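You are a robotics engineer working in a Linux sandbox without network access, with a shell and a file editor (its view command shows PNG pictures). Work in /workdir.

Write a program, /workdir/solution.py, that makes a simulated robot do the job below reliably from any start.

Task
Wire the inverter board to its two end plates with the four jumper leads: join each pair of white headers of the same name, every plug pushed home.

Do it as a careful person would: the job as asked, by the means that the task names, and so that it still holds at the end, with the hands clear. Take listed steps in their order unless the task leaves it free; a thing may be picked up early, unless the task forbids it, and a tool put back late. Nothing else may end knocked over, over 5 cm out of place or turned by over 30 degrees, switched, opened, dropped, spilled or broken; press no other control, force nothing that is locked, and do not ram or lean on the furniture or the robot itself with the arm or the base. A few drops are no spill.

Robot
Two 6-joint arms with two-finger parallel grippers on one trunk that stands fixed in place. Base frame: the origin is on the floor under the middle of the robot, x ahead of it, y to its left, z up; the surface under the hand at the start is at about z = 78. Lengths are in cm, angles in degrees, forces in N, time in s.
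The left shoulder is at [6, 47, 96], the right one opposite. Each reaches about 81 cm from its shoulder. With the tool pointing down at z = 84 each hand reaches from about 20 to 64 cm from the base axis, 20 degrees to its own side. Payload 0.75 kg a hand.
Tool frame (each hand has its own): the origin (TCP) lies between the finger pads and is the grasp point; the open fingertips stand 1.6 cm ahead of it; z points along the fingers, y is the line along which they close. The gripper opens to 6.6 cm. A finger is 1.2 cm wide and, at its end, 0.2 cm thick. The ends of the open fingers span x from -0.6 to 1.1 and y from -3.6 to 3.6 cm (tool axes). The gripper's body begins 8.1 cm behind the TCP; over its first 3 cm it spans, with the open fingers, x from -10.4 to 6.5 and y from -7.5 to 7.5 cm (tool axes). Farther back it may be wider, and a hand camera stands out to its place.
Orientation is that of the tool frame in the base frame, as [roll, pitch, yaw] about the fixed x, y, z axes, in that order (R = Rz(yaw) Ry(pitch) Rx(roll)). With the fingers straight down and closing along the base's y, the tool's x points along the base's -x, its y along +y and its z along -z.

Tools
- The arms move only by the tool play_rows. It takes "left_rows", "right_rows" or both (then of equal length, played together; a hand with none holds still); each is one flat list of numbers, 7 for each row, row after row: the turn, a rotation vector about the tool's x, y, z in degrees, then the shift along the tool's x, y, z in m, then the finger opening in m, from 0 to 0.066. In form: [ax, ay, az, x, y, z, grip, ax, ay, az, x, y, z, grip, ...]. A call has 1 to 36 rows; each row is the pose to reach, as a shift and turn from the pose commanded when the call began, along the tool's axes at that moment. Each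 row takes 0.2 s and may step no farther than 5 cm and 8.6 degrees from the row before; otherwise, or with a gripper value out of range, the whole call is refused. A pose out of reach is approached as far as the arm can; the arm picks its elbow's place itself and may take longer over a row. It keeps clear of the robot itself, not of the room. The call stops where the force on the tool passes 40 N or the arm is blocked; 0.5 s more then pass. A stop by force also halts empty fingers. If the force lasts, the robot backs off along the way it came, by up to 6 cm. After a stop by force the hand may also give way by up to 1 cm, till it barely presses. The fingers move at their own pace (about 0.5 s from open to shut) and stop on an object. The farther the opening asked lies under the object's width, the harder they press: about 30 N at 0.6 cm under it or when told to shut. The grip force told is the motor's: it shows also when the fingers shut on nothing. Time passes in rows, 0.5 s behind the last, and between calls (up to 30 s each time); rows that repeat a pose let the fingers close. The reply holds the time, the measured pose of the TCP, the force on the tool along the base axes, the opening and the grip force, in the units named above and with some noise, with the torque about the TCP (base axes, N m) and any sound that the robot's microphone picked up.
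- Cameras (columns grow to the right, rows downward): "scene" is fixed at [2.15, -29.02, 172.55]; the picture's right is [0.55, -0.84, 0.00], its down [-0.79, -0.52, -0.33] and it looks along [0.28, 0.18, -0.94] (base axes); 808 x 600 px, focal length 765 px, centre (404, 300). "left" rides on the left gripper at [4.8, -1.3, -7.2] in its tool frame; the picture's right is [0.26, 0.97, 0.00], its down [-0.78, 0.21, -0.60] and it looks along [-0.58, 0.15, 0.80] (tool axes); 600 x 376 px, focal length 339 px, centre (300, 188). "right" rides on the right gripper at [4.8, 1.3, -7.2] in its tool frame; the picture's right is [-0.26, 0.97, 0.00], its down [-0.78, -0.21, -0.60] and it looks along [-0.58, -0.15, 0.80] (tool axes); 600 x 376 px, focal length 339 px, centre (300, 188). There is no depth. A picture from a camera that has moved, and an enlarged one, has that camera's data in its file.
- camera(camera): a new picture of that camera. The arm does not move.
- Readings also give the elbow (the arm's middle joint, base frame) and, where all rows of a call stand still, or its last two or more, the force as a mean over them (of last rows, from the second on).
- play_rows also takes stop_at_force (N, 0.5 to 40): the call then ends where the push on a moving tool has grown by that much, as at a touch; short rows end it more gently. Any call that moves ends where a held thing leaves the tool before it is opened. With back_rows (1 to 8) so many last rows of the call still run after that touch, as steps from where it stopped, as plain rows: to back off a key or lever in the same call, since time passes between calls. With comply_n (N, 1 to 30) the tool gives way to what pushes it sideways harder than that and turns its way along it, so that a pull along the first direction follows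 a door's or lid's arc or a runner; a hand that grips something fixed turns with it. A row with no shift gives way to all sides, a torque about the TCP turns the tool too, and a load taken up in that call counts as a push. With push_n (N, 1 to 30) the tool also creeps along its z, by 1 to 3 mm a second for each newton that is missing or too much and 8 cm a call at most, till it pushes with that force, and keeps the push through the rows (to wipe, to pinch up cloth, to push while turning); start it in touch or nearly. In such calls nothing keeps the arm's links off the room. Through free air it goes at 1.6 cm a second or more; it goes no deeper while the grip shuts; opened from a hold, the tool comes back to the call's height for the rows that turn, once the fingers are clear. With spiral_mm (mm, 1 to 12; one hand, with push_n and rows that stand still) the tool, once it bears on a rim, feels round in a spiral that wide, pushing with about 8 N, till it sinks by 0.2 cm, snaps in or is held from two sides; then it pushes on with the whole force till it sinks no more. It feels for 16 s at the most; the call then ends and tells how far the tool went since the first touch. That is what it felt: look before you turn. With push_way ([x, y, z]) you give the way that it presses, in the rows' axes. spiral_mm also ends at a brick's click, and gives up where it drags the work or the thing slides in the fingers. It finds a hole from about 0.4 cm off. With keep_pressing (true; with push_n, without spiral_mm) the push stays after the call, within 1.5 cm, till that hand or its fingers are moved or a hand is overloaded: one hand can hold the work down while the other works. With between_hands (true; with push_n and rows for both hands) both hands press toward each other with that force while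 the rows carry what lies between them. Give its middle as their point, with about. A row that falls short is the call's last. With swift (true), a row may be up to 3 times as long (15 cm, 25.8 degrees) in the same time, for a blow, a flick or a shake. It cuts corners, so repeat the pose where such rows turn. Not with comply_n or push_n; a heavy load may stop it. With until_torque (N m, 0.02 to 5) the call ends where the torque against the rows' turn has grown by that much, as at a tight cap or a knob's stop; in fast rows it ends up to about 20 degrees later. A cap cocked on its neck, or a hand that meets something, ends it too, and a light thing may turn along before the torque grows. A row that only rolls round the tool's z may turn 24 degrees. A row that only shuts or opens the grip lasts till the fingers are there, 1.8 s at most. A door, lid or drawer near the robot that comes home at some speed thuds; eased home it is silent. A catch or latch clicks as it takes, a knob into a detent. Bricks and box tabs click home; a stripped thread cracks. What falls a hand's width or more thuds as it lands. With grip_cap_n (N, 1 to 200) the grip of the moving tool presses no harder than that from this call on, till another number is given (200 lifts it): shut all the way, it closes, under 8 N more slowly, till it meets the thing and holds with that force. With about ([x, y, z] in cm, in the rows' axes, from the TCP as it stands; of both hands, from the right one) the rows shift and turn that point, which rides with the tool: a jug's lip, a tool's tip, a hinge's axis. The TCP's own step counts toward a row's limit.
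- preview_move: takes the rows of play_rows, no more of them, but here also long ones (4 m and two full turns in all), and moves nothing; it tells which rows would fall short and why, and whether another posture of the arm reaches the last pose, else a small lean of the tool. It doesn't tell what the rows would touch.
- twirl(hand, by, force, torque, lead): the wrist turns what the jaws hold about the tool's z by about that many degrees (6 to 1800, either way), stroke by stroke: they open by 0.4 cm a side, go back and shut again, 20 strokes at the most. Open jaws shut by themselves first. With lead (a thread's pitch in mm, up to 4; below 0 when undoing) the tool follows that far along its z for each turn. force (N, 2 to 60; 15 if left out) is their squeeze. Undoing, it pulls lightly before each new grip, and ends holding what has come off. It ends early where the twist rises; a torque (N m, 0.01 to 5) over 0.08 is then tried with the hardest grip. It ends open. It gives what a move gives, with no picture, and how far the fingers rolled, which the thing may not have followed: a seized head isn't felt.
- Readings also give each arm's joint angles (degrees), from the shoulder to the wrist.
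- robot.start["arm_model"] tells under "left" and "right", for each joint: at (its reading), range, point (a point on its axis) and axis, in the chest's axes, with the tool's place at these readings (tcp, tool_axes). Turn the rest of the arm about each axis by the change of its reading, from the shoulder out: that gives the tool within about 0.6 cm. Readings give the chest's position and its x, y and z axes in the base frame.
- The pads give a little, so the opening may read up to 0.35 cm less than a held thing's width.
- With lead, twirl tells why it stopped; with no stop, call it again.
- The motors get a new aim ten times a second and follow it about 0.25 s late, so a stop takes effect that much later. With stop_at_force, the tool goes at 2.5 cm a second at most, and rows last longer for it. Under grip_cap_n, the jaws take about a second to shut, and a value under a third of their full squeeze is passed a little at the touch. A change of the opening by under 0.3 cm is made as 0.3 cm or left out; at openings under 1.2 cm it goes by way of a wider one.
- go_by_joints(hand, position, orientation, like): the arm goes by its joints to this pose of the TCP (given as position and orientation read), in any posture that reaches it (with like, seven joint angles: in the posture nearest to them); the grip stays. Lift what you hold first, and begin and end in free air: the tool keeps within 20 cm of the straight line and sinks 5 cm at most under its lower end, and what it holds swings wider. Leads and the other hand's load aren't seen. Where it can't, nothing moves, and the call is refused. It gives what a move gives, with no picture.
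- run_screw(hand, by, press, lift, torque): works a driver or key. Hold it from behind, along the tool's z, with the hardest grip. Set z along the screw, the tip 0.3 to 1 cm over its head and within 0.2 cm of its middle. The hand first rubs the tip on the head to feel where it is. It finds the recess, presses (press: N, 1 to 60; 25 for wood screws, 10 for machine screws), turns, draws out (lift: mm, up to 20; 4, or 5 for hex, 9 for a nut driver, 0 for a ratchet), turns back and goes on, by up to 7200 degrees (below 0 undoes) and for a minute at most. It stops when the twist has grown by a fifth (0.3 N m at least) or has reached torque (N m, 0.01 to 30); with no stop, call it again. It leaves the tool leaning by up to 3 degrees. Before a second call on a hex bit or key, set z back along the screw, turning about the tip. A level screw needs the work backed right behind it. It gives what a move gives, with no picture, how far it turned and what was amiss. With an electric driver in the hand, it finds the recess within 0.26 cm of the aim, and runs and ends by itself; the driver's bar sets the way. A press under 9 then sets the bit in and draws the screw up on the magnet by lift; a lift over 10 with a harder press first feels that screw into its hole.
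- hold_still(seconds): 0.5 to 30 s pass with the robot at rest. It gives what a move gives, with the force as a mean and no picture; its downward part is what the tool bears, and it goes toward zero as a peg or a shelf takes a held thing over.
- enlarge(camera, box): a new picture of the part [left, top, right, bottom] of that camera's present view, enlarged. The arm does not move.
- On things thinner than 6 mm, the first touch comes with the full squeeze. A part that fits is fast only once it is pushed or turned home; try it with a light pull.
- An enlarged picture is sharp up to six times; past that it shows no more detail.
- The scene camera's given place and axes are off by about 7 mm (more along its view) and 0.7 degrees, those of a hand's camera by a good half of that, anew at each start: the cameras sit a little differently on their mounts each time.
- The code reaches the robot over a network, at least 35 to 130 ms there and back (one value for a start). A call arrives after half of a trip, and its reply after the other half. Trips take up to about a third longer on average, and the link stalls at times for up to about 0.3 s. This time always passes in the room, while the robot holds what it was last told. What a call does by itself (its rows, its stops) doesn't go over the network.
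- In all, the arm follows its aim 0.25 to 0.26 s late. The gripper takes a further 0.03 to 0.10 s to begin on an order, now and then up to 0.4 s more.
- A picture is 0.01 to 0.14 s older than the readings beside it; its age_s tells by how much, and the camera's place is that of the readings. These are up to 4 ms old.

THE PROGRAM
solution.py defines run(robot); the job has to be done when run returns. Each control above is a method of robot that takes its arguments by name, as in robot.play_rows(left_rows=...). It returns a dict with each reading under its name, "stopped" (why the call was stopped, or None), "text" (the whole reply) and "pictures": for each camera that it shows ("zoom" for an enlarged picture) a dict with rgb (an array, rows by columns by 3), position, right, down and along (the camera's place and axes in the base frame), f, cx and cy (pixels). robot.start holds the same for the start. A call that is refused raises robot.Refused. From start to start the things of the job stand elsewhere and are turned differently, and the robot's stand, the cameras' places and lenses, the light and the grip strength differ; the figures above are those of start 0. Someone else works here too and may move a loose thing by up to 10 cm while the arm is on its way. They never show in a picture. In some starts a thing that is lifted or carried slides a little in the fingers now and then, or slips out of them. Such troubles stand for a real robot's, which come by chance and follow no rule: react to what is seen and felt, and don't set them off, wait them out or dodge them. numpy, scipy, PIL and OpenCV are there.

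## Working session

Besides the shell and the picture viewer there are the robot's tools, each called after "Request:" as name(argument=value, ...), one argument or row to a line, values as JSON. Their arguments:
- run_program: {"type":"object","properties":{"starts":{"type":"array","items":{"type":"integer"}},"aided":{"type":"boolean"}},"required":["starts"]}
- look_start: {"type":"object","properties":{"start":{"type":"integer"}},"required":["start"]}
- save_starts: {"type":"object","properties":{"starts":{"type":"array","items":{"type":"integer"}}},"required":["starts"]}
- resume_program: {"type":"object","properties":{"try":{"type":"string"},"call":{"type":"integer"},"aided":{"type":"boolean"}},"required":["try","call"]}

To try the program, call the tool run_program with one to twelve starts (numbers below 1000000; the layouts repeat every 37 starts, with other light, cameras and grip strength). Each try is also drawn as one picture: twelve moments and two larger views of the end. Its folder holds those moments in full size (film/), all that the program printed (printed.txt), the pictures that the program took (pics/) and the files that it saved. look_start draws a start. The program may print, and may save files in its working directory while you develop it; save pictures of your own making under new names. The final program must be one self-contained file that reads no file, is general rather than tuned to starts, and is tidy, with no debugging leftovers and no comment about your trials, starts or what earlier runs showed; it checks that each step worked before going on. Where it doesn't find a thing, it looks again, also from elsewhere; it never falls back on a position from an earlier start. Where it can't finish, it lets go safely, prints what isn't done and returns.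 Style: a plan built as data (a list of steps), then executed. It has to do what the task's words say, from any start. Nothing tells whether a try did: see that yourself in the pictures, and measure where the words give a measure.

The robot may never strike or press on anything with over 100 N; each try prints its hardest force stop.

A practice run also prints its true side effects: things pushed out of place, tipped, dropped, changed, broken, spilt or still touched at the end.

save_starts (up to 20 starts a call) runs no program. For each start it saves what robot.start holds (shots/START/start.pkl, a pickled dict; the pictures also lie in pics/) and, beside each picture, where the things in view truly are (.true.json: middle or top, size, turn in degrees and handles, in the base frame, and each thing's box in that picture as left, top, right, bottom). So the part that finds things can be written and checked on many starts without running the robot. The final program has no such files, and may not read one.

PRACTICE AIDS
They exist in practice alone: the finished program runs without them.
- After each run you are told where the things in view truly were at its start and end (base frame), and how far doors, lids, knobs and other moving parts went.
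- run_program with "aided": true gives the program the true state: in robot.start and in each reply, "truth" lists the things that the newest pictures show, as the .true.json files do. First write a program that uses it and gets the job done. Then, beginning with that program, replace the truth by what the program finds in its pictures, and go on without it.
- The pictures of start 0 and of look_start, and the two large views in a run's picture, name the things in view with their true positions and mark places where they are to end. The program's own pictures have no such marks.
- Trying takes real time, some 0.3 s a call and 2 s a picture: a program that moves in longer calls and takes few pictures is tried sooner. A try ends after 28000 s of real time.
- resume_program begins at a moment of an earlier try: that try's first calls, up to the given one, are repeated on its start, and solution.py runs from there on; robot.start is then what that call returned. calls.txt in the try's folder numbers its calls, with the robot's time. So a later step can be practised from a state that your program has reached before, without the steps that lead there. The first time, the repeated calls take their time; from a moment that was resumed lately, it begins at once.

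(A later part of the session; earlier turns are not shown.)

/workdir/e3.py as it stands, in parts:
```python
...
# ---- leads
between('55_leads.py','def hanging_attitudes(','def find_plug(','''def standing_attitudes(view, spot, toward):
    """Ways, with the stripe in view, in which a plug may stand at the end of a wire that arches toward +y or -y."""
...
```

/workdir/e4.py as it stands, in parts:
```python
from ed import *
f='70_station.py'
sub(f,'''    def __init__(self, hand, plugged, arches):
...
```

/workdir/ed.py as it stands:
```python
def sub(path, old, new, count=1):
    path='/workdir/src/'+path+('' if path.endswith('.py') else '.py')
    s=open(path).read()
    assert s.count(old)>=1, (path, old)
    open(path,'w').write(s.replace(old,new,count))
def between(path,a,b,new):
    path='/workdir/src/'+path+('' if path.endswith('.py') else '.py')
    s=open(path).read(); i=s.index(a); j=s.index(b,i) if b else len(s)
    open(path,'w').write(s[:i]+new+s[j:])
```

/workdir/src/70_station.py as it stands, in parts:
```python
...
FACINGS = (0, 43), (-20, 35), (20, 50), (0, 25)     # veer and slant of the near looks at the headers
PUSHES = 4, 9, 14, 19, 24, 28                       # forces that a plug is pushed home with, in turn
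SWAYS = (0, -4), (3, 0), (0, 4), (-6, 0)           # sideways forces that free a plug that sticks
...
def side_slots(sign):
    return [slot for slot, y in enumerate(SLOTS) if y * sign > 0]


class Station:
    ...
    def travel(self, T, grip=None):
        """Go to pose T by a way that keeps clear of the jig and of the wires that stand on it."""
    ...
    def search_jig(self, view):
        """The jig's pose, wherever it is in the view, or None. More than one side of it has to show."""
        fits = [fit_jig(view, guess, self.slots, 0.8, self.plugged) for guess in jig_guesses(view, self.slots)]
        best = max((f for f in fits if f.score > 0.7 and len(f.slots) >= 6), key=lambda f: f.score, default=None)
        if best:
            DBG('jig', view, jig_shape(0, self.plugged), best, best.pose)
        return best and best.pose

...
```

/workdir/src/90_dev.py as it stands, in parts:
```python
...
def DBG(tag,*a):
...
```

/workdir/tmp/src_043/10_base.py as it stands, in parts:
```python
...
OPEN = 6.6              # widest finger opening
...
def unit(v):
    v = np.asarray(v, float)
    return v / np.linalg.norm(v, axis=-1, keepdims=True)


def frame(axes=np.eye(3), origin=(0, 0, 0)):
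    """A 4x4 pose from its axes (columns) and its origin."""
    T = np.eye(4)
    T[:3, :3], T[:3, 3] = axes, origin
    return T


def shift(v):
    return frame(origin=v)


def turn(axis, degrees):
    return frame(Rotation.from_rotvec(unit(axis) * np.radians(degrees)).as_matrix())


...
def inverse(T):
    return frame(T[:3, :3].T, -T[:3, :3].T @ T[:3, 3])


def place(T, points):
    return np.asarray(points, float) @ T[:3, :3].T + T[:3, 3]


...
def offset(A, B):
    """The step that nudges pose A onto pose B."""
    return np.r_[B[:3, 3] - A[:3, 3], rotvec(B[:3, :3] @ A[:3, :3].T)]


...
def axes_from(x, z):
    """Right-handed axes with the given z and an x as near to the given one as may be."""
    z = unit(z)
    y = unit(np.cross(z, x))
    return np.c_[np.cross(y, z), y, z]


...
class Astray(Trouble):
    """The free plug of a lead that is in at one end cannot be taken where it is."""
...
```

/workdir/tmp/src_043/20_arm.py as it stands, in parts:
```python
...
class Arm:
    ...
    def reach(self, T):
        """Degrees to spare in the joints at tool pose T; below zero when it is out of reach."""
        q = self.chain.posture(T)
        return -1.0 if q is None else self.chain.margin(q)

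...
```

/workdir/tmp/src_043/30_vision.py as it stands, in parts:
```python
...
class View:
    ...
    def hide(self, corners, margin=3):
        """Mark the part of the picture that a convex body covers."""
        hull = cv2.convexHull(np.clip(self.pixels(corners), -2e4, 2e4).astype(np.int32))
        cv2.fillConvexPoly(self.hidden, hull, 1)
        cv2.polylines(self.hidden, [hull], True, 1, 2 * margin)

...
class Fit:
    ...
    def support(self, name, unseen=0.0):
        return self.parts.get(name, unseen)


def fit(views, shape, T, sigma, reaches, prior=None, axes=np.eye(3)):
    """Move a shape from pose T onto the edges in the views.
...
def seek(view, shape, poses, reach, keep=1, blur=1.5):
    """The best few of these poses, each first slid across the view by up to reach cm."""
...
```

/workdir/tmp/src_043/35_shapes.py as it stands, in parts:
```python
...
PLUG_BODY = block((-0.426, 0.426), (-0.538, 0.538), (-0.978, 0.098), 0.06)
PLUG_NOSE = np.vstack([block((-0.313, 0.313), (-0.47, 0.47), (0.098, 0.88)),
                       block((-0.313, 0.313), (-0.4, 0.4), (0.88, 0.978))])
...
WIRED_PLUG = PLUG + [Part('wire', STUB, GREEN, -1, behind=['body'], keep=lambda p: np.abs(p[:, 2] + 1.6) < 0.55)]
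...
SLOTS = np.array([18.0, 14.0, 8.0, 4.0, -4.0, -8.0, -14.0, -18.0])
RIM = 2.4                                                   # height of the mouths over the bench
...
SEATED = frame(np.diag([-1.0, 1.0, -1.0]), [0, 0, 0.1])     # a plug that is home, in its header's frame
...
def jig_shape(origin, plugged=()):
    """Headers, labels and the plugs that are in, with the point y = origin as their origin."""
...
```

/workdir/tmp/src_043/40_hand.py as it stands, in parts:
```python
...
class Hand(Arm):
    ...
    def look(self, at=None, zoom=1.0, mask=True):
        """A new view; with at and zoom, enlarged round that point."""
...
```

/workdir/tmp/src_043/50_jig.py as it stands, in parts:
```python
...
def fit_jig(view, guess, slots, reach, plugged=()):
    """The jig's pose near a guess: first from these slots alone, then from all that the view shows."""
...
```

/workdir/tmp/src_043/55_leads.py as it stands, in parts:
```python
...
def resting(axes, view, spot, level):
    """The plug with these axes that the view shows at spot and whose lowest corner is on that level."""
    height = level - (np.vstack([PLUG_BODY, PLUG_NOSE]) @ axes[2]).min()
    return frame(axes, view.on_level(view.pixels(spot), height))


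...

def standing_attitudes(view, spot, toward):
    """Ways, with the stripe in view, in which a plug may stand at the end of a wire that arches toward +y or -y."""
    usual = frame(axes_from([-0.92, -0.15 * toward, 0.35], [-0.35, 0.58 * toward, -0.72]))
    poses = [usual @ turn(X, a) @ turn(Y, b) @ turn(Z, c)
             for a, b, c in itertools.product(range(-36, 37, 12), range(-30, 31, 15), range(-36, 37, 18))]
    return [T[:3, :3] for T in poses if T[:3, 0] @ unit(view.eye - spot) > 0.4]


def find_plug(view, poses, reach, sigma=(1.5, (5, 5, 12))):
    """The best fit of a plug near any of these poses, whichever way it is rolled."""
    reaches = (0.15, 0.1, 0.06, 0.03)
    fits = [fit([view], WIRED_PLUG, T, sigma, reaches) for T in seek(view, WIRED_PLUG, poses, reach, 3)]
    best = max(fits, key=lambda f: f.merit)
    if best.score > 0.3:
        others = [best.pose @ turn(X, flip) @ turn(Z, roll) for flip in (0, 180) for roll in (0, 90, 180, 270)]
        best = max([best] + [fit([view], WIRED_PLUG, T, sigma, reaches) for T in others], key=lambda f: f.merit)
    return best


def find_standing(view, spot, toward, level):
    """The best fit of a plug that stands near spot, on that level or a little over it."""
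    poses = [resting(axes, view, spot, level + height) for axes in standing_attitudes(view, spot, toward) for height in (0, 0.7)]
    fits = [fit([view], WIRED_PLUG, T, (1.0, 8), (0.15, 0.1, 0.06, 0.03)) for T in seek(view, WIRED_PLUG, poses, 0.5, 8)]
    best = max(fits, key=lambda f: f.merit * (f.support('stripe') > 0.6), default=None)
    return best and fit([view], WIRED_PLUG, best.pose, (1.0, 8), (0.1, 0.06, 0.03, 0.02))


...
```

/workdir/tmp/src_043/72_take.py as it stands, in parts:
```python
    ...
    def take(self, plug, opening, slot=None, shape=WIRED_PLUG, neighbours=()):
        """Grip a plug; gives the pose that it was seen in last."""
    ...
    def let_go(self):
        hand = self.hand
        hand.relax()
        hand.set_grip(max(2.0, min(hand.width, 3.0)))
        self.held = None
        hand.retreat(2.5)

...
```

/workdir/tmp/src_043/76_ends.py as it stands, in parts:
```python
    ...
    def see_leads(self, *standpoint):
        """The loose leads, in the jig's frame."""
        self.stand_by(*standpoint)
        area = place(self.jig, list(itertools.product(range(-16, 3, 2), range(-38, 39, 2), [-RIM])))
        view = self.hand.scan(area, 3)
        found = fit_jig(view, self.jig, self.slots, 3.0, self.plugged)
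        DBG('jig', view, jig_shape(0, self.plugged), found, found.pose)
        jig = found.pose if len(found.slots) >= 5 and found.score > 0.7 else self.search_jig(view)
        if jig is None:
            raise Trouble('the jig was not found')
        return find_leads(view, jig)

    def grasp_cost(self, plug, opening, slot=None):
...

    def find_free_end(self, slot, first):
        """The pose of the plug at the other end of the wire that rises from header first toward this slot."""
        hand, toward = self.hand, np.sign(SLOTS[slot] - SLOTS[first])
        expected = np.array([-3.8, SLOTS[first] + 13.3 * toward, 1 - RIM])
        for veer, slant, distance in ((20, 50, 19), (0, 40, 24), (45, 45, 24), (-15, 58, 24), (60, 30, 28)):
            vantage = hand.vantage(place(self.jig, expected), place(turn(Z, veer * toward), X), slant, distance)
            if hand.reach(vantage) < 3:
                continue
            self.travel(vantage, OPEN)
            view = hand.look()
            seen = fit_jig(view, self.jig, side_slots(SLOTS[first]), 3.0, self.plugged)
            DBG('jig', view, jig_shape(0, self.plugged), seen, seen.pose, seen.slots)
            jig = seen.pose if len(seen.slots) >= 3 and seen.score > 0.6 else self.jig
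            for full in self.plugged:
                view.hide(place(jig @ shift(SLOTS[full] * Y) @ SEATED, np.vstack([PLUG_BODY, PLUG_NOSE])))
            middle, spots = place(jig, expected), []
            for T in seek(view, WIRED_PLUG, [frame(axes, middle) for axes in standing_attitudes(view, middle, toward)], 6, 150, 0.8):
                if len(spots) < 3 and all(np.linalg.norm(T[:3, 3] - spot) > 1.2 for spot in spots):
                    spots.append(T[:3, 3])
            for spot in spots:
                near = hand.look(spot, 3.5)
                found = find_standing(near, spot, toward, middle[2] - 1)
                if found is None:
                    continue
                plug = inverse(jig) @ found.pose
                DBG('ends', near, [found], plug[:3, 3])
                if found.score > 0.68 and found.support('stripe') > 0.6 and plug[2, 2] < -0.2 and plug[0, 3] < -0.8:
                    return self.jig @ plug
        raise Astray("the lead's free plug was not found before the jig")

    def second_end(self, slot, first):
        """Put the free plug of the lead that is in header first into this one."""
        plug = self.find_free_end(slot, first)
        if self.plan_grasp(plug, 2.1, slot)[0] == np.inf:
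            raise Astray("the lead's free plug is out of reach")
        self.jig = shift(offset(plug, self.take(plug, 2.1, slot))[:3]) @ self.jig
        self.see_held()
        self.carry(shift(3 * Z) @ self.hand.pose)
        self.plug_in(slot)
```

```bash
cd /workdir && cat src/30_vision.py src/35_shapes.py src/50_jig.py; cat ed.py t17.py t18.py ends.py
```

```text
# ---------------------------------------------------------------- fitting shapes to pictures

WHITE, BRIGHT, GREEN = 0, 1, 2      # channels: the least and the greatest of the three colours, and green
BORDER = 150                        # the farthest that an outline is slid, in pixels


class View:
    """A picture with its camera. What is found in it is in the base frame as that hand reads it."""

    def __init__(self, picture):
        self.rgb = np.asarray(picture['rgb'], np.float32)
        axes = np.array([picture['right'], picture['down'], picture['along']], float).T
        self.pose = frame(Rotation.from_matrix(axes).as_matrix(), picture['position'])
        self.eye = self.pose[:3, 3]
        self.f = float(picture['f'])
        self.centre = np.array([picture['cx'], picture['cy']], float)
        self.size = np.array(self.rgb.shape[1::-1])
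        smooth = cv2.GaussianBlur(self.rgb, (0, 0), 0.7)
        self.channels = [smooth.min(2), smooth.max(2), smooth[..., 1].copy()]
        self.hidden = np.zeros(self.rgb.shape[:2], np.uint8)
        self.slopes = {}

    def local(self, points):
        return (np.asarray(points, float) - self.eye) @ self.pose[:3, :3]

    def pixels(self, points):
        p = self.local(points)
        return self.centre + self.f * p[..., :2] / np.maximum(p[..., 2:], 0.3)

    def rays(self, pixels):
        flat = (np.asarray(pixels, float) - self.centre) / self.f
        return unit(np.concatenate([flat, np.ones_like(flat[..., :1])], -1)) @ self.pose[:3, :3].T

    def on_level(self, pixels, height):
        rays = self.rays(pixels)
        return self.eye + rays * (height - self.eye[2]) / np.minimum(rays[..., 2:], -1e-3)

    def scale(self, point):
        """Pixels per cm at a point."""
        return self.f / max(self.local(point)[2], 0.3)

    def hide(self, corners, margin=3):
        """Mark the part of the picture that a convex body covers."""
        hull = cv2.convexHull(np.clip(self.pixels(corners), -2e4, 2e4).astype(np.int32))
        cv2.fillConvexPoly(self.hidden, hull, 1)
        cv2.polylines(self.hidden, [hull], True, 1, 2 * margin)

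    def shows(self, pixels, border=3):
        inside = np.all((pixels > border) & (pixels < self.size - border), -1)
        u = np.clip(pixels, 0, self.size - 1).astype(int)
        return inside & (self.hidden[u[..., 1], u[..., 0]] == 0)

    def slope(self, channel, blur):
        """The channel's gradient, squashed to a length under one, with an empty border."""
        if (channel, blur) not in self.slopes:
            image = cv2.GaussianBlur(self.channels[channel], (0, 0), blur)
            g = np.dstack([cv2.Sobel(image, -1, 1, 0, scale=1 / 8), cv2.Sobel(image, -1, 0, 1, scale=1 / 8)])
            g /= np.linalg.norm(g, axis=2, keepdims=True) + 8 / blur
            g[self.hidden > 0] = 0
            self.slopes[channel, blur] = np.pad(g, ((BORDER, BORDER), (BORDER, BORDER), (0, 0)))
        return self.slopes[channel, blur]


def lookup(image, pixels):
    u = (pixels - 0.5).astype(np.float32)
    return cv2.remap(image, u[..., 0], u[..., 1], cv2.INTER_LINEAR, borderMode=cv2.BORDER_REPLICATE)


class Part:
    """A convex piece of a shape, lighter (sign 1) or darker (-1) than what lies round it."""

    def __init__(self, name, corners, channel=WHITE, sign=1, facing=None, behind=(), keep=None):
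        self.name, self.corners = name, np.array(corners, float)
        self.channel, self.sign, self.facing, self.behind, self.keep = channel, sign, facing, behind, keep


def moved(shape, T, tag):
    """A copy of a shape at pose T, with its parts' names tagged."""
    return [Part((tag, part.name), place(T, part.corners), part.channel, part.sign,
                 None if part.facing is None else T[:3, :3] @ part.facing, [(tag, name) for name in part.behind])
            for part in shape]


def block(x, y, z, bevel=0.0):
    """Corners of a box with bevelled edges, given its three ranges."""
    corners = []
    for ends in itertools.product((0, 1), repeat=3):
        corner = np.array([span[end] for span, end in zip((x, y, z), ends)], float)
        inward = bevel * (1 - 2 * np.array(ends))
        corners += [corner + inward * (1 - axis) for axis in np.eye(3)] if bevel else [corner]
    return np.array(corners)


def outside(hull, pixels, margin):
    """Which pixels lie farther than margin outside a convex polygon."""
    edges = np.roll(hull, -1, 0) - hull
    normals = edges[:, ::-1] * [1, -1] / (np.linalg.norm(edges, axis=1, keepdims=True) + 1e-9)
    normals *= np.sign(np.sum(normals * (hull - hull.mean(0)), 1, keepdims=True))
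    return np.max(np.sum((pixels[:, None] - hull) * normals, 2), 1) > margin


class Outline:
    """Points on the edges that a shape at pose T shows in a view, with their light-to-dark normals."""

    def __init__(self, view, shape, T, spacing=4.0):
        hulls, rows = {}, [np.zeros((0, 7))]
        for part in shape:
            world = place(T, part.corners)
            flat = view.pixels(world)
            if view.local(world)[:, 2].min() < 1.5 or (flat.max(0) < 0).any() or (flat.min(0) > view.size).any():
                continue
            if part.facing is not None and unit(view.eye - world[0]) @ T[:3, :3] @ part.facing < 0.12:
                continue
            order = cv2.convexHull(flat.astype(np.float32), returnPoints=False).ravel()
            hulls[part.name] = part.corners[order], flat[order]
        for index, part in enumerate(shape):
            if part.name not in hulls:
                continue
            corners, flat = hulls[part.name]
            along = np.roll(flat, -1, 0) - flat
            lengths = np.linalg.norm(along, axis=1)
            counts = np.where(lengths > 4, np.clip(lengths // spacing, 1, 60), 0).astype(int)
            edge = np.repeat(np.arange(len(flat)), counts)
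            if not len(edge):
                continue
            share = np.concatenate([(np.arange(n) + 0.75) / (n + 0.5) for n in counts])[:, None]
            points = corners[edge] + share * (np.roll(corners, -1, 0) - corners)[edge]
            normals = along[edge, ::-1] * [1, -1] / lengths[edge, None]
            normals *= part.sign * np.sign(np.sum(normals * (flat[edge] - flat.mean(0)), 1, keepdims=True))
            pixels = view.pixels(place(T, points))
            good = view.shows(pixels)
            for name in part.behind:
                if name in hulls:
                    good &= outside(hulls[name][1], pixels, 1.5)
            if part.keep:
                good &= part.keep(points)
            rows.append(np.c_[points, normals, np.full((len(edge), 2), [part.channel, index])][good])
        table = np.vstack(rows)
        self.view, self.points, self.normals = view, table[:, :3], table[:, 3:5]
        self.channel, self.part = table[:, 5].astype(int), table[:, 6].astype(int)
        self.pixels = view.pixels(place(T, self.points))

    def measure(self, reach):
        """For each point, how far along its normal the picture's edge lies (nan where there is none)."""
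        if not len(self.points):
            return np.zeros(0)
        steps = np.arange(-reach - 1.5, reach + 1.51, 0.5)
        line = self.pixels[:, None] + self.normals[:, None] * steps[:, None]
        side = self.normals[:, None, ::-1] * [1, -1]
        profile = np.zeros(line.shape[:2])
        for channel in np.unique(self.channel):
            rows = self.channel == channel
            profile[rows] = sum(lookup(self.view.channels[channel], line[rows] + k * side[rows]) for k in (-1.5, 0, 1.5)) / 3
        drop, steps = (profile[:, :-4] - profile[:, 4:]) / 2, steps[2:-2]
        before, here, after = drop[:, :-2], drop[:, 1:-1], drop[:, 2:]
        merit = np.where((here >= before) & (here > after) & (here > 2.0), np.sqrt(np.abs(here)), 0)
        merit = merit * np.exp(-0.5 * (steps[1:-1] / reach) ** 2)
        best = np.arange(len(drop)), merit.argmax(1)
        fine = 0.25 * (before[best] - after[best]) / np.minimum(before[best] - 2 * here[best] + after[best], -1e-6)
        return np.where(merit[best] > 0, steps[1:-1][best[1]] + fine, np.nan)

    def slide(self, reach, blur):
        """The shift in the picture that best lays the outline on edges, and how well (0 to 1)."""
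        reach = int(reach)
        total = np.zeros((2 * reach + 1, 2 * reach + 1), np.float32)
        for channel in np.unique(self.channel):
            slope = self.view.slope(channel, blur)
            rows = self.channel == channel
            for (u, v), normal in zip(self.pixels[rows].astype(int) + BORDER - reach, self.normals[rows].astype(np.float32)):
                total += np.maximum(-slope[v:v + 2 * reach + 1, u:u + 2 * reach + 1] @ normal, 0) ** 2
        v, u = np.unravel_index(total.argmax(), total.shape)
        return np.array([u - reach, v - reach], float), total[v, u] / (len(self.points) + 10)


class Fit:
    """A pose found by fit(), with the share of each part's outline that lies on edges."""

    def __init__(self, pose, shape, parts, hits, spread):
        self.pose, self.spread = pose, spread
        self.count = len(hits)
        self.score = hits.sum() / (len(hits) + 5)
        self.merit = 3 * hits.sum() - 2 * len(hits)
        self.parts = {shape[i].name: hits[parts == i].mean() for i in np.unique(parts)}

    def support(self, name, unseen=0.0):
        return self.parts.get(name, unseen)


def fit(views, shape, T, sigma, reaches, prior=None, axes=np.eye(3)):
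    """Move a shape from pose T onto the edges in the views.

    reaches are the search widths (cm) of the rounds; sigma (cm, degrees; along axes) ties the pose to prior.
    """
    prior = T if prior is None else prior
    sigma = np.r_[np.ones(3) * sigma[0], np.radians(np.ones(3) * sigma[1])]
    tie = np.kron(np.eye(2), axes.T) / sigma[:, None]
    bloom, normal = 0.0, np.eye(7)
    for reach in reaches:
        seen = []
        for view in views:
            outline = Outline(view, shape, T)
            width = max(2.0, reach * view.scale(T[:3, 3]))
            found = outline.measure(width)
            good = np.isfinite(found)
            edges = outline.pixels[good] + outline.normals[good] * found[good, None]
            seen.append((view, outline.points[good], outline.normals[good], edges, max(0.5, width / 4)))
        for _ in range(4):
            rows, wants = [np.c_[tie, np.zeros(6)], np.eye(7)[6:] / 0.3], [tie @ offset(T, prior), [-bloom / 0.3]]
            for view, points, normals, edges, noise in seen:
                world = place(T, points)
                p = view.local(world)
                pull = np.c_[normals, -np.sum(normals * p[:, :2], 1) / p[:, 2]] * view.f / p[:, 2:] @ view.pose[:3, :3].T
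                miss = np.sum((edges - view.pixels(world)) * normals, 1) - bloom
                weight = 1 / (1 + (miss / noise / 1.5) ** 2) / (2 * noise)
                rows.append(np.c_[pull, np.cross(world - T[:3, 3], pull), np.ones(len(p))] * weight[:, None])
                wants.append(miss * weight)
            A = np.vstack(rows)
            normal = A.T @ A
            step = np.linalg.solve(normal, A.T @ np.concatenate(wants))
            T, bloom = nudge(T, step), bloom + step[6]
    outlines = [Outline(view, shape, T) for view in views]
    hits = np.concatenate([np.abs(outline.measure(2.5) - bloom) < 1.0 for outline in outlines])
    spread = np.sqrt(np.diag(np.linalg.inv(normal)))
    return Fit(T, shape, np.concatenate([outline.part for outline in outlines]), hits, spread)


def seek(view, shape, poses, reach, keep=1, blur=1.5):
    """The best few of these poses, each first slid across the view by up to reach cm."""
    ranked = []
    for T in poses:
        scale = view.scale(T[:3, 3])
        move, merit = Outline(view, shape, T, 4 * blur).slide(min(reach * scale, BORDER), blur)
        ranked.append((merit, shift(view.pose[:3, :2] @ move / scale) @ T))
    return [T for _, T in sorted(ranked, key=lambda entry: -entry[0])[:keep]]


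# ---------------------------------------------------------------- the parts' shapes

# A plug's x is its key side (the one with the stripe and the rib), its z points to its tip.
NOSE_TIP = np.array([0, 0, 0.978])
PIVOT = np.array([0, 0, -0.8])                              # about where it turns between the fingers
PLUG_BODY = block((-0.426, 0.426), (-0.538, 0.538), (-0.978, 0.098), 0.06)
PLUG_NOSE = np.vstack([block((-0.313, 0.313), (-0.47, 0.47), (0.098, 0.88)),
                       block((-0.313, 0.313), (-0.4, 0.4), (0.88, 0.978))])
STRIPE = block((0.437, 0.437), (-0.183, 0.183), (-0.91, 0.044))
PLUG = [Part('body', PLUG_BODY, behind=['nose']), Part('nose', PLUG_NOSE, behind=['body']),
        Part('stripe', STRIPE, sign=-1, facing=X)]
STUB = [[0.13 * np.cos(a), 0.13 * np.sin(a), z] for a in np.arange(8) * np.pi / 4 for z in (-2.2, -0.978)]
WIRED_PLUG = PLUG + [Part('wire', STUB, GREEN, -1, behind=['body'], keep=lambda p: np.abs(p[:, 2] + 1.6) < 0.55)]
WIRE = 19.0                                                 # length of a lead between its plugs

# The jig's z is up and its x points away from the robot; its origin is on the line of the headers' mouths.
SLOTS = np.array([18.0, 14.0, 8.0, 4.0, -4.0, -8.0, -14.0, -18.0])
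RIM = 2.4                                                   # height of the mouths over the bench
HEADER = block((-0.614, 0.484), (-0.644, 0.644), (-1.015, 0.0), 0.02)
MOUTH = block((-0.35, 0.33), (-0.49, 0.49), (-0.015, -0.015))
LABEL = block((-2.477, -1.471), (-1.5, 1.5), (-1.8, -1.8))
SEATED = frame(np.diag([-1.0, 1.0, -1.0]), [0, 0, 0.1])     # a plug that is home, in its header's frame


def socketed(height):
    """A plug that stands so high over its seat, with the header round it."""
    header = place(inverse(SEATED), HEADER - height * Z)
    return [Part('body', PLUG_BODY, behind=['header']), Part('header', header, behind=['body']), PLUG[2]]


def jig_shape(origin, plugged=()):
    """Headers, labels and the plugs that are in, with the point y = origin as their origin."""
    parts = []
    for slot, y in enumerate(SLOTS - origin):
        parts += [Part(('header', slot), HEADER + y * Y, behind=[('plug', slot)]),
                  Part(('label', slot), LABEL + y * Y, BRIGHT)]
        if slot in plugged:
            parts.append(Part(('plug', slot), place(SEATED, PLUG_BODY) + y * Y, behind=[('header', slot)]))
    return parts


def finger_corners(width, side, length):
    """The last length cm of one finger, in the tool frame."""
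    return [[x, side * (width / 2 + y), 1.6 - back] for back in (0, length)
            for x in (-0.25 - 0.354 * back, 0.75 + 0.188 * back) for y in (0.095 * back, 0.166 + 0.454 * back)]


def finger_shape(width):
    return [Part(side, finger_corners(width, side, 2.0), BRIGHT, -1, keep=lambda p: p[:, 2] > -0.35) for side in (1, -1)]


# Outer points of the gripper without its fingertips: fingers, rail, camera, mount and wrist.
GRIPPER = np.vstack([finger_corners(2.2, 1, 3.0)[4:], finger_corners(2.2, -1, 3.0)[4:],
                     block((-2.7, 3.1), (-3.7, 3.7), (-5.0, -5.0)), block((-2.2, 2.2), (-3.8, 3.8), (-8.0, -10.5)),
                     block((-1.6, 1.6), (-5.7, 5.7), (-8.0, -10.5)), block((-1.0, 1.0), (-7.6, 7.6), (-8.0, -10.5)),
                     block((-11.2, -7.0), (-2.4, 2.4), (-10.5, -14.5)), block((-3.5, 3.5), (-3.5, 3.5), (-16.0, -22.0))])
CAMERA = block((0.2, 2.0), (-0.9, 0.9), (-1.6, 0.0))        # its housing, from the camera's place

# What stands on the bench, as boxes in the jig's frame: bench, plate, boards, parts, chart.
FIXTURES = np.array([[(-99, -99, -99), (99, 99, -RIM)], [(-3.2, -21.2, -9), (12, 21.2, -1.7)],
                     [(-1.4, -20, -9), (12, 20, -1.0)], [(2.3, -21, -9), (12, 21, 3.0)], [(11, -1, -9), (30, 21, 10.2)]])


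# ---------------------------------------------------------------- finding the jig

def jig_guesses(view, slots, count=20):
    """Level poses of the jig that put these headers and labels on light patches, behind the mat's edge."""
    xs, ys = np.arange(28, 66, 0.25), np.arange(-50, 50, 0.25)

    def laid_flat(image, height):
        pixels = view.pixels(np.stack(np.broadcast_arrays(xs[:, None], ys, height), -1))
        return np.where(view.shows(pixels), np.log(lookup(cv2.blur(image, (3, 3)), pixels) + 30), np.nan)

    def stands_out(image, size, sides):
        middle = cv2.blur(np.nan_to_num(image), size)
        steps = np.sort([middle - np.roll(image, (-dx, -dy), (0, 1)) for dx, dy in sides], 0)
        return cv2.dilate(np.clip(np.nan_to_num(steps[len(steps) // 4]), 0, 0.4), np.ones((3, 3)))

    warmth = laid_flat(view.rgb[..., 0], BENCH + 0.6) - laid_flat(view.rgb[..., 1], BENCH + 0.6)
    signs = [(stands_out(laid_flat(view.channels[WHITE], BENCH + 2), (3, 3), [(5, 0), (-4, 0), (0, 7), (0, -7)]), 0, 0),
             (stands_out(laid_flat(view.channels[BRIGHT], BENCH + 0.6), (9, 3), [(3, 0), (-4, 0)]), -2, 0),
             (stands_out(warmth, (3, 3), [(-8, 0), (-12, 0)]), -2, 2),
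             (stands_out(warmth, (3, 3), [(-8, 0), (-12, 0)]), -2, -2)]
    found = []
    for yaw, stretch in itertools.product(np.arange(-10, 11, 2.0), (0.86, 0.93, 1.0, 1.07, 1.14)):
        total = 0
        for y, (image, dx, dy) in itertools.product((SLOTS[slots] - SLOTS[slots].mean()) * stretch, signs):
            move = np.round(place(turn(Z, yaw), [dx, y + dy, 0])[:2] / 0.25).astype(int)
            total = total + np.roll(image, -move, (0, 1))
        for i, j in np.argwhere((total == cv2.dilate(total, np.ones((9, 9)))) & (total > 0.6 * total.max())):
            found.append((total[i, j], shift([xs[i], ys[j], BENCH + RIM]) @ turn(Z, yaw)))
    guesses = []
    for _, T in sorted(found, key=lambda entry: -entry[0]):
        if len(guesses) < count and all(gap(T, other)[0] > 1.5 for other in guesses):
            guesses.append(T)
    return [T @ shift(-SLOTS[slots].mean() * Y) for T in guesses]


def fit_jig(view, guess, slots, reach, plugged=()):
    """The jig's pose near a guess: first from these slots alone, then from all that the view shows."""
    middle = SLOTS[slots].mean()
    whole = jig_shape(middle, plugged)
    near = [part for part in whole if part.name[1] in slots]
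    T = guess @ shift(middle * Y)
    ray = T[:3, 3] - view.eye
    poses = [shift(ray * depth) @ nudge(T, np.r_[0, 0, 0, unit(ray) * np.radians(roll)])
             for depth in np.linspace(-0.16, 0.16, 9) for roll in (-4, -2, 0, 2, 4)]
    fits = [fit([view], near, start, (2, 4), (0.25, 0.2, 0.12, 0.08)) for start in seek(view, near, poses, reach, 4)]
    best = max(fits, key=lambda f: f.score)
    if best.score > 0.3:
        best = fit([view], whole, best.pose, (2, 4), (0.3, 0.2, 0.12, 0.08, 0.05), prior=T)
    best.pose = best.pose @ shift(-middle * Y)
    best.slots = [slot for slot in range(len(SLOTS))
                  if max(best.support(('header', slot)), best.support(('label', slot))) > 0.55]
    return best


def levelled(T):
    """The jig's pose with its known height and without tilt."""
    return frame(axes_from(T[:3, 0], Z), [T[0, 3], T[1, 3], BENCH + RIM])


def label_likeness(view, jig, first, second):
    """How alike two labels are in print and colour; zero where either is hidden."""
    across, along = np.meshgrid(np.linspace(-2.4, -1.55, 14), np.linspace(-1.35, 1.35, 44))
    prints, hues = [], []
    for slot in first, second:
        pixels = view.pixels(place(jig, np.dstack([across, along + SLOTS[slot], np.full_like(along, -1.8)])))
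        if view.shows(pixels).mean() < 0.9:
            return 0.0
        patch = cv2.GaussianBlur(lookup(view.rgb, pixels), (0, 0), 1.0)
        ink = patch.max(2) - patch.max(2).mean()
        prints.append(ink / np.sqrt(np.mean(ink ** 2) + 60))
        paper = np.percentile(patch, 80, axis=(0, 1))
        hues.append(paper / paper.max())
    return np.mean(prints[0] * prints[1]) - np.abs(hues[0] - hues[1]).sum()
def sub(path, old, new, count=1):
    path='/workdir/src/'+path+('' if path.endswith('.py') else '.py')
    s=open(path).read()
    assert s.count(old)>=1, (path, old)
    open(path,'w').write(s.replace(old,new,count))
def between(path,a,b,new):
    path='/workdir/src/'+path+('' if path.endswith('.py') else '.py')
    s=open(path).read(); i=s.index(a); j=s.index(b,i) if b else len(s)
    open(path,'w').write(s[:i]+new+s[j:])
# for each "free plug was not found": the best fits and the first two wide views
import sys,glob,re
from mont import montage
import cv2
ims=[]
for name in sys.argv[1:]:
    name,*sel=name.split(':')
    L=[l for l in open(f'runs/{name}/trace.txt') if l.startswith('[')]
    k=0
    for i,l in enumerate(L):
        if 'TROUBLE' in l and 'not found before' in l:
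            k+=1
            if sel and str(k) not in sel: continue
            j=i-1
            while '] ends' in L[j] or '] jig' in L[j]: j-=1
            part=L[j+1:i]; calls=[int(x[1:x.index(']')]) for x in part if '] jig' in x]
            good=[x.strip()[-100:] for x in part if '] ends' in x and re.search(r'0\.[7-9]\d?\)\]',x)]
            print(name,l[:6],good[:1])
            ims+=[cv2.imread(f'runs/{name}/dbg_{c:03d}_jig.jpg') for c in calls[:2]]
montage(ims,'tmp/m.jpg',2,1.0)
# attitudes of curled free plugs from the wide views
from lib import *
import lib
lib.DBG=lambda *a:None
for name,call,side,first,toward,px in [('042_start24',None,'left',0,-1,(380,40)),('044_start30',None,'right',7,1,(208,94)),('044_start31',None,'left',0,-1,(385,97)),('044_start30',201,'left',2,1,(225,40))]:
    L=[l for l in open(f'runs/{name}/trace.txt') if l.startswith('[')]
    i=[i for i,l in enumerate(L) if 'not found before' in l][2 if side=='right' else 1 if call else 0]; j=i-1
    while '] ends' in L[j] or '] jig' in L[j]: j-=1
    js=[x for x in L[j+1:i] if '] jig' in x]; x=js[1]; c=int(x[1:x.index(']')])
    v6=np.array(x.split('[')[2].split(']')[0].split(),float); J=frame(Rotation.from_rotvec(np.radians(v6[3:])).as_matrix(),v6[:3])
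    R=Replay(name); h=R.hand(side,c-1); v=h.look()
    spot=v.on_level(np.array(px,float),J[2,3]-RIM+0.6)
    u=frame(axes_from([-0.3,-0.2*toward,0.9],[-0.8,-0.45*toward,-0.35]))
    poses=[frame((u@turn(X,a)@turn(Y,b)@turn(Z,c))[:3,:3],spot) for a,b,c in itertools.product(range(-36,37,12),range(-30,31,15),range(-54,55,18))]
    F=sorted([fit([v],WIRED_PLUG,T,(0.5,8),(0.15,0.1,0.06)) for T in seek(v,WIRED_PLUG,poses,1.0,12,0.8)],key=lambda f:-f.merit)
    for f in F[:2]:
        P=inverse(J)@f.pose; m=np.array([1,toward,1])
        print(name,round(f.score,2),(P[:3,3]-SLOTS[first]*Y)*m,'key',P[:3,0]*m,'tip',P[:3,2]*m)
# digest of a run: troubles, seat heights, stops
import pickle,sys,glob,re
for d in sorted(glob.glob(f'/workdir/runs/{sys.argv[1]}_*')):
    tr=[l for l in open(d+'/trace.txt') if l.startswith('[')]
    hs=[float(l.split(']')[2].split()[0]) for l in tr if '] seat' in l]
    ent=sum('] tip' in l for l in tr)
    print(d.split('/')[-1],'seats>0.08',[h for h in hs if h>0.08],'n',len(hs),'tips',ent,'grips',sum('] grip' in l for l in tr))
    for l in tr:
        if 'TROUBLE' in l: print('   ',l.strip()[:110])
    for t,r in pickle.load(open(d+'/log.pkl','rb')):
        if isinstance(r,dict) and r.get('stopped'):
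            prev=[l for l in tr if int(l[1:l.index(']')])<=r['call']-1][-1]
            print('    stop',r['call'],r['stopped'][15:60],'| after',prev[:36].strip())
```

```bash
cd /workdir && cat > tmp/e.py <<'EOF'
from ed import *
between('55_leads','def standing_attitudes','def find_plug(view','''def usual_rests(first, toward):
    """The poses (jig's frame) that the free plug of a lead in header first comes to rest near: stretched or curled."""
    mirror = np.array([1, toward, 1])
    return [frame(axes_from(key * mirror, tip * mirror), [x, SLOTS[first] + y * toward, 1 - RIM])
            for x, y, key, tip in [(-3.8, 13.3, [-0.92, -0.15, 0.35], [-0.35, 0.58, -0.72]),
                                   (-5.6, 6.5, [-0.48, 0.0, 0.85], [-0.77, -0.46, -0.42])]]


def attitudes_near(view, usual):
    """Axes near those of a pose with which a plug there has its stripe in view."""
    poses = [usual @ turn(X, a) @ turn(Y, b) @ turn(Z, c)
             for a, b, c in itertools.product(range(-36, 37, 12), range(-30, 31, 15), range(-36, 37, 18))]
    return [T[:3, :3] for T in poses if T[:3, 0] @ unit(view.eye - usual[:3, 3]) > 0.4]


def standing_spots(view, usual):
    """The likeliest few places of a plug that stands like this pose and within some cm of it."""
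    spots = []
    for T in seek(view, WIRED_PLUG, [frame(axes, usual[:3, 3]) for axes in attitudes_near(view, usual)], 6, 150, 0.8):
        if all(np.linalg.norm(T[:3, 3] - spot) > 1.2 for spot in spots):
            spots.append(T[:3, 3])
    return spots[:3]


''')
between('55_leads','def find_standing','    fits = [fit([view], WIRED_PLUG, T, (1.0, 8), (0.15','''def find_standing(view, spot, usual):
    """The best fit of a plug that stands near spot like the usual pose, on the bench or a little over it."""
    poses = [resting(axes, view, spot, usual[2, 3] - below)
             for axes in attitudes_near(view, frame(usual[:3, :3], spot)) for below in (1.0, 0.3)]
''')
between('76_ends','    def find_free_end','    def second_end','''    def find_free_end(self, slot, first):
        """The pose of the plug at the other end of the wire that rises from header first toward this slot."""
        hand, toward = self.hand, np.sign(SLOTS[slot] - SLOTS[first])
        rests = usual_rests(first, toward)
        for rest, veer, slant, distance in SEARCHES:
            vantage = hand.vantage((self.jig @ rests[rest])[:3, 3], place(turn(Z, veer * toward), X), slant, distance)
            if hand.reach(vantage) < 3:
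                continue
            self.travel(vantage, OPEN)
            view = hand.look()
            seen = fit_jig(view, self.jig, side_slots(SLOTS[first]), 3.0, self.plugged)
            DBG('jig', view, jig_shape(0, self.plugged), seen, seen.pose, seen.slots)
            jig = seen.pose if len(seen.slots) >= 3 and seen.score > 0.6 else self.jig
            for full in self.plugged:
                view.hide(place(jig @ shift(SLOTS[full] * Y) @ SEATED, np.vstack([PLUG_BODY, PLUG_NOSE])))
            for usual in jig @ rests[rest], jig @ rests[1 - rest]:
                for spot in standing_spots(view, usual):
                    near = hand.look(spot, 3.5)
                    found = find_standing(near, spot, usual)
                    if found is None:
                        continue
                    plug = inverse(jig) @ found.pose
                    DBG('ends', near, [found], plug[:3, 3])
                    off_boards = plug[0, 3] < -0.8 or abs(plug[1, 3]) > 20
                    if found.score > 0.68 and found.support('stripe') > 0.6 and plug[2, 2] < -0.2 and off_boards:
                        return self.jig @ plug
        raise Astray("the lead's free plug was not found before the jig")

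''')
sub('76_ends','''        self.jig = shift(offset(plug, self.take(plug, 2.1, slot))[:3]) @ self.jig
''','''        taken = self.take(plug, 2.1, slot)
        if taken[2, 2] > -0.12:
            self.let_go()
            raise Astray("the plug lies flat, so it may be another lead's")
        self.jig = shift(offset(plug, taken)[:3]) @ self.jig
''')
sub('70_station','''PUSHES =''','''# The looks for a lead's free plug: at which of its usual rests, and with what veer, slant and distance.
SEARCHES = (0, 20, 50, 19), (0, 0, 40, 24), (0, 45, 45, 24), (1, 10, 35, 20), (0, -15, 58, 24), (0, 60, 30, 28)
PUSHES =''')
sub('76_ends','''        jig = found.pose if len(found.slots) >= 5 and found.score > 0.7 else self.search_jig(view)
        if jig is None:
''','''        jig = found.pose if len(found.slots) >= 5 and found.score > 0.7 else self.search_jig(view)
        if jig is None and len(found.slots) >= 4 and found.score > 0.45:
            jig = found.pose
        if jig is None:
''')
EOF
PYTHONPATH=. python3 tmp/e.py && grep -n "pulled\|come out" runs/04[2-4]*/trace.txt | cut -c1-150 | head -60; grep -h "\] jig" runs/044_start34/trace.txt | cut -c1-140 | head -20
```

```text
runs/042_start24/trace.txt:62:[104] pulled 4 [-0.04  0.03  0.05] 0.94
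runs/042_start24/trace.txt:63:[105] pulled 9 [-0.01  0.02  0.2 ] 0.94
runs/042_start24/trace.txt:64:[106] pulled 14 [ 0.41 -0.25  1.96] 0.94
runs/042_start24/trace.txt:307:[533] pulled 4 [ 0.01 -0.03  0.13] 0.94
runs/042_start24/trace.txt:308:[534] pulled 9 [ 0.   -0.04  0.17] 0.94
runs/042_start24/trace.txt:309:[535] pulled 14 [ 0.05 -0.03  0.5 ] 0.94
runs/042_start24/trace.txt:310:[536] pulled 19 [0.69 0.51 1.98] 0.94
runs/044_start30/trace.txt:64:[111] pulled 4 [-0.01  0.03  0.  ] 0.94
runs/044_start30/trace.txt:65:[112] pulled 9 [-0.03  0.03  0.02] 0.95
runs/044_start30/trace.txt:66:[113] pulled 14 [-0.03 -0.01  0.15] 0.95
runs/044_start30/trace.txt:67:[114] pulled 19 [-0.03 -0.02  0.16] 0.94
runs/044_start30/trace.txt:68:[115] pulled 24 [-0.03 -0.04  0.19] 0.94
runs/044_start30/trace.txt:69:second_end ('left', 0): the plug does not come out
runs/044_start30/trace.txt:70:[120] TROUBLE the plug does not come out
runs/044_start30/trace.txt:80:[138] pulled 4 [-0.02  0.02  0.01] 0.95
runs/044_start30/trace.txt:81:[139] pulled 9 [-0.03  0.08  0.16] 0.94
runs/044_start30/trace.txt:82:[140] pulled 14 [0.08 0.02 0.38] 0.94
runs/044_start30/trace.txt:83:[141] pulled 19 [ 0.85 -0.7   3.76] 0.94
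runs/044_start30/trace.txt:182:[301] pulled 4 [-0.04  0.01  0.01] 0.94
runs/044_start30/trace.txt:183:[302] pulled 9 [-0.04  0.    0.03] 0.94
runs/044_start30/trace.txt:184:[303] pulled 14 [-0.02  0.05  0.32] 0.94
runs/044_start30/trace.txt:185:[304] pulled 19 [0.68 0.45 2.08] 0.94
runs/044_start30/trace.txt:325:[535] pulled 4 [-0.03  0.03  0.01] 0.94
runs/044_start30/trace.txt:326:[536] pulled 9 [-0.03  0.06  0.04] 0.94
runs/044_start30/trace.txt:327:[537] pulled 14 [-0.04  0.05  0.08] 0.94
runs/044_start30/trace.txt:328:[538] pulled 19 [-0.05 -0.02  0.24] 0.94
runs/044_start30/trace.txt:329:[539] pulled 24 [-0.05 -0.03  0.24] 0.94
runs/044_start30/trace.txt:330:[540] pulled 28 [-0.04 -0.05  0.26] 0.94
runs/044_start30/trace.txt:331:second_end ('left', 0): the plug does not come out
runs/044_start30/trace.txt:332:[545] TROUBLE the plug does not come out
runs/044_start30/trace.txt:341:[562] pulled 4 [-0.04  0.06  0.27] 0.94
runs/044_start30/trace.txt:342:[563] pulled 9 [0.   0.   0.38] 0.94
runs/044_start30/trace.txt:343:[564] pulled 14 [ 0.52 -0.57  2.84] 0.94
runs/044_start31/trace.txt:61:[104] pulled 4 [-0.04  0.05  0.12] 0.92
runs/044_start31/trace.txt:62:[105] pulled 9 [-0.02  0.09  0.3 ] 0.92
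runs/044_start31/trace.txt:63:[106] pulled 14 [ 0.42 -0.27  1.91] 0.92
runs/044_start32/trace.txt:158:[261] pulled 4 [-0.05  0.    0.05] 0.94
runs/044_start32/trace.txt:159:[262] pulled 9 [-0.06  0.03  0.07] 0.94
runs/044_start32/trace.txt:160:[263] pulled 14 [-0.07 -0.01  0.33] 0.92
runs/044_start32/trace.txt:161:[264] pulled 19 [ 0.69 -0.33  2.41] 0.94
runs/044_start33/trace.txt:159:[261] pulled 4 [0.   0.02 0.11] 0.93
runs/044_start33/trace.txt:160:[262] pulled 9 [-0.01  0.04  0.15] 0.93
runs/044_start33/trace.txt:161:[263] pulled 14 [0.02 0.06 0.41] 0.93
runs/044_start33/trace.txt:162:[264] pulled 19 [ 0.77 -0.48  2.41] 0.93
[13] jig 0.72 [56.02 -7.25 80.25  1.42 -0.35  3.61]
[24] jig 0.80 [53.51 -6.97 80.52  1.41  0.26  0.11]
[36] jig 0.61 [56.1  -6.78 80.19  1.45 -0.68  3.56]
[43] jig 0.67 [55.64 -6.61 80.32  1.63 -0.94  3.61]
[49] jig 0.73 [56.42 -6.88 80.21  1.43 -0.38  3.68]
[87] jig 0.93 [54.33 -7.39 80.81 -0.35 -1.47  2.8 ] [0 1 2 3 4 5 6]
[139] jig 0.50 [55.1  -5.63 82.3   0.81 -4.88  3.28]
[146] jig 0.53 [55.33 -6.55 80.88  0.32 -1.69  2.88]
[152] jig 0.69 [56.36 -6.88 80.29  1.43 -0.35  3.62]
[160] jig 0.94 [53.82 -6.99 81.02  1.42 -0.36  0.06]
[211] jig 0.86 [54.35 -8.   80.4   0.9  -0.95 -0.8 ] [1 2 3 4 5 6 7]
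[263] jig 0.97 [53.82 -7.03 80.99  1.39 -0.25  0.05]
[315] jig 0.96 [54.3  -7.97 80.28  0.83 -0.38 -0.78] [0 1 2 3 4 5 6 7]
[367] jig 0.48 [54.39 -5.73 82.79  0.92 -4.84  3.25]
[367] jig 0.70 [55.64 -6.57 80.35  1.67 -0.79  3.62]
[414] jig 0.96 [53.97 -8.29 79.82  0.96  0.17 -0.4 ] [2 3 4 5]
```

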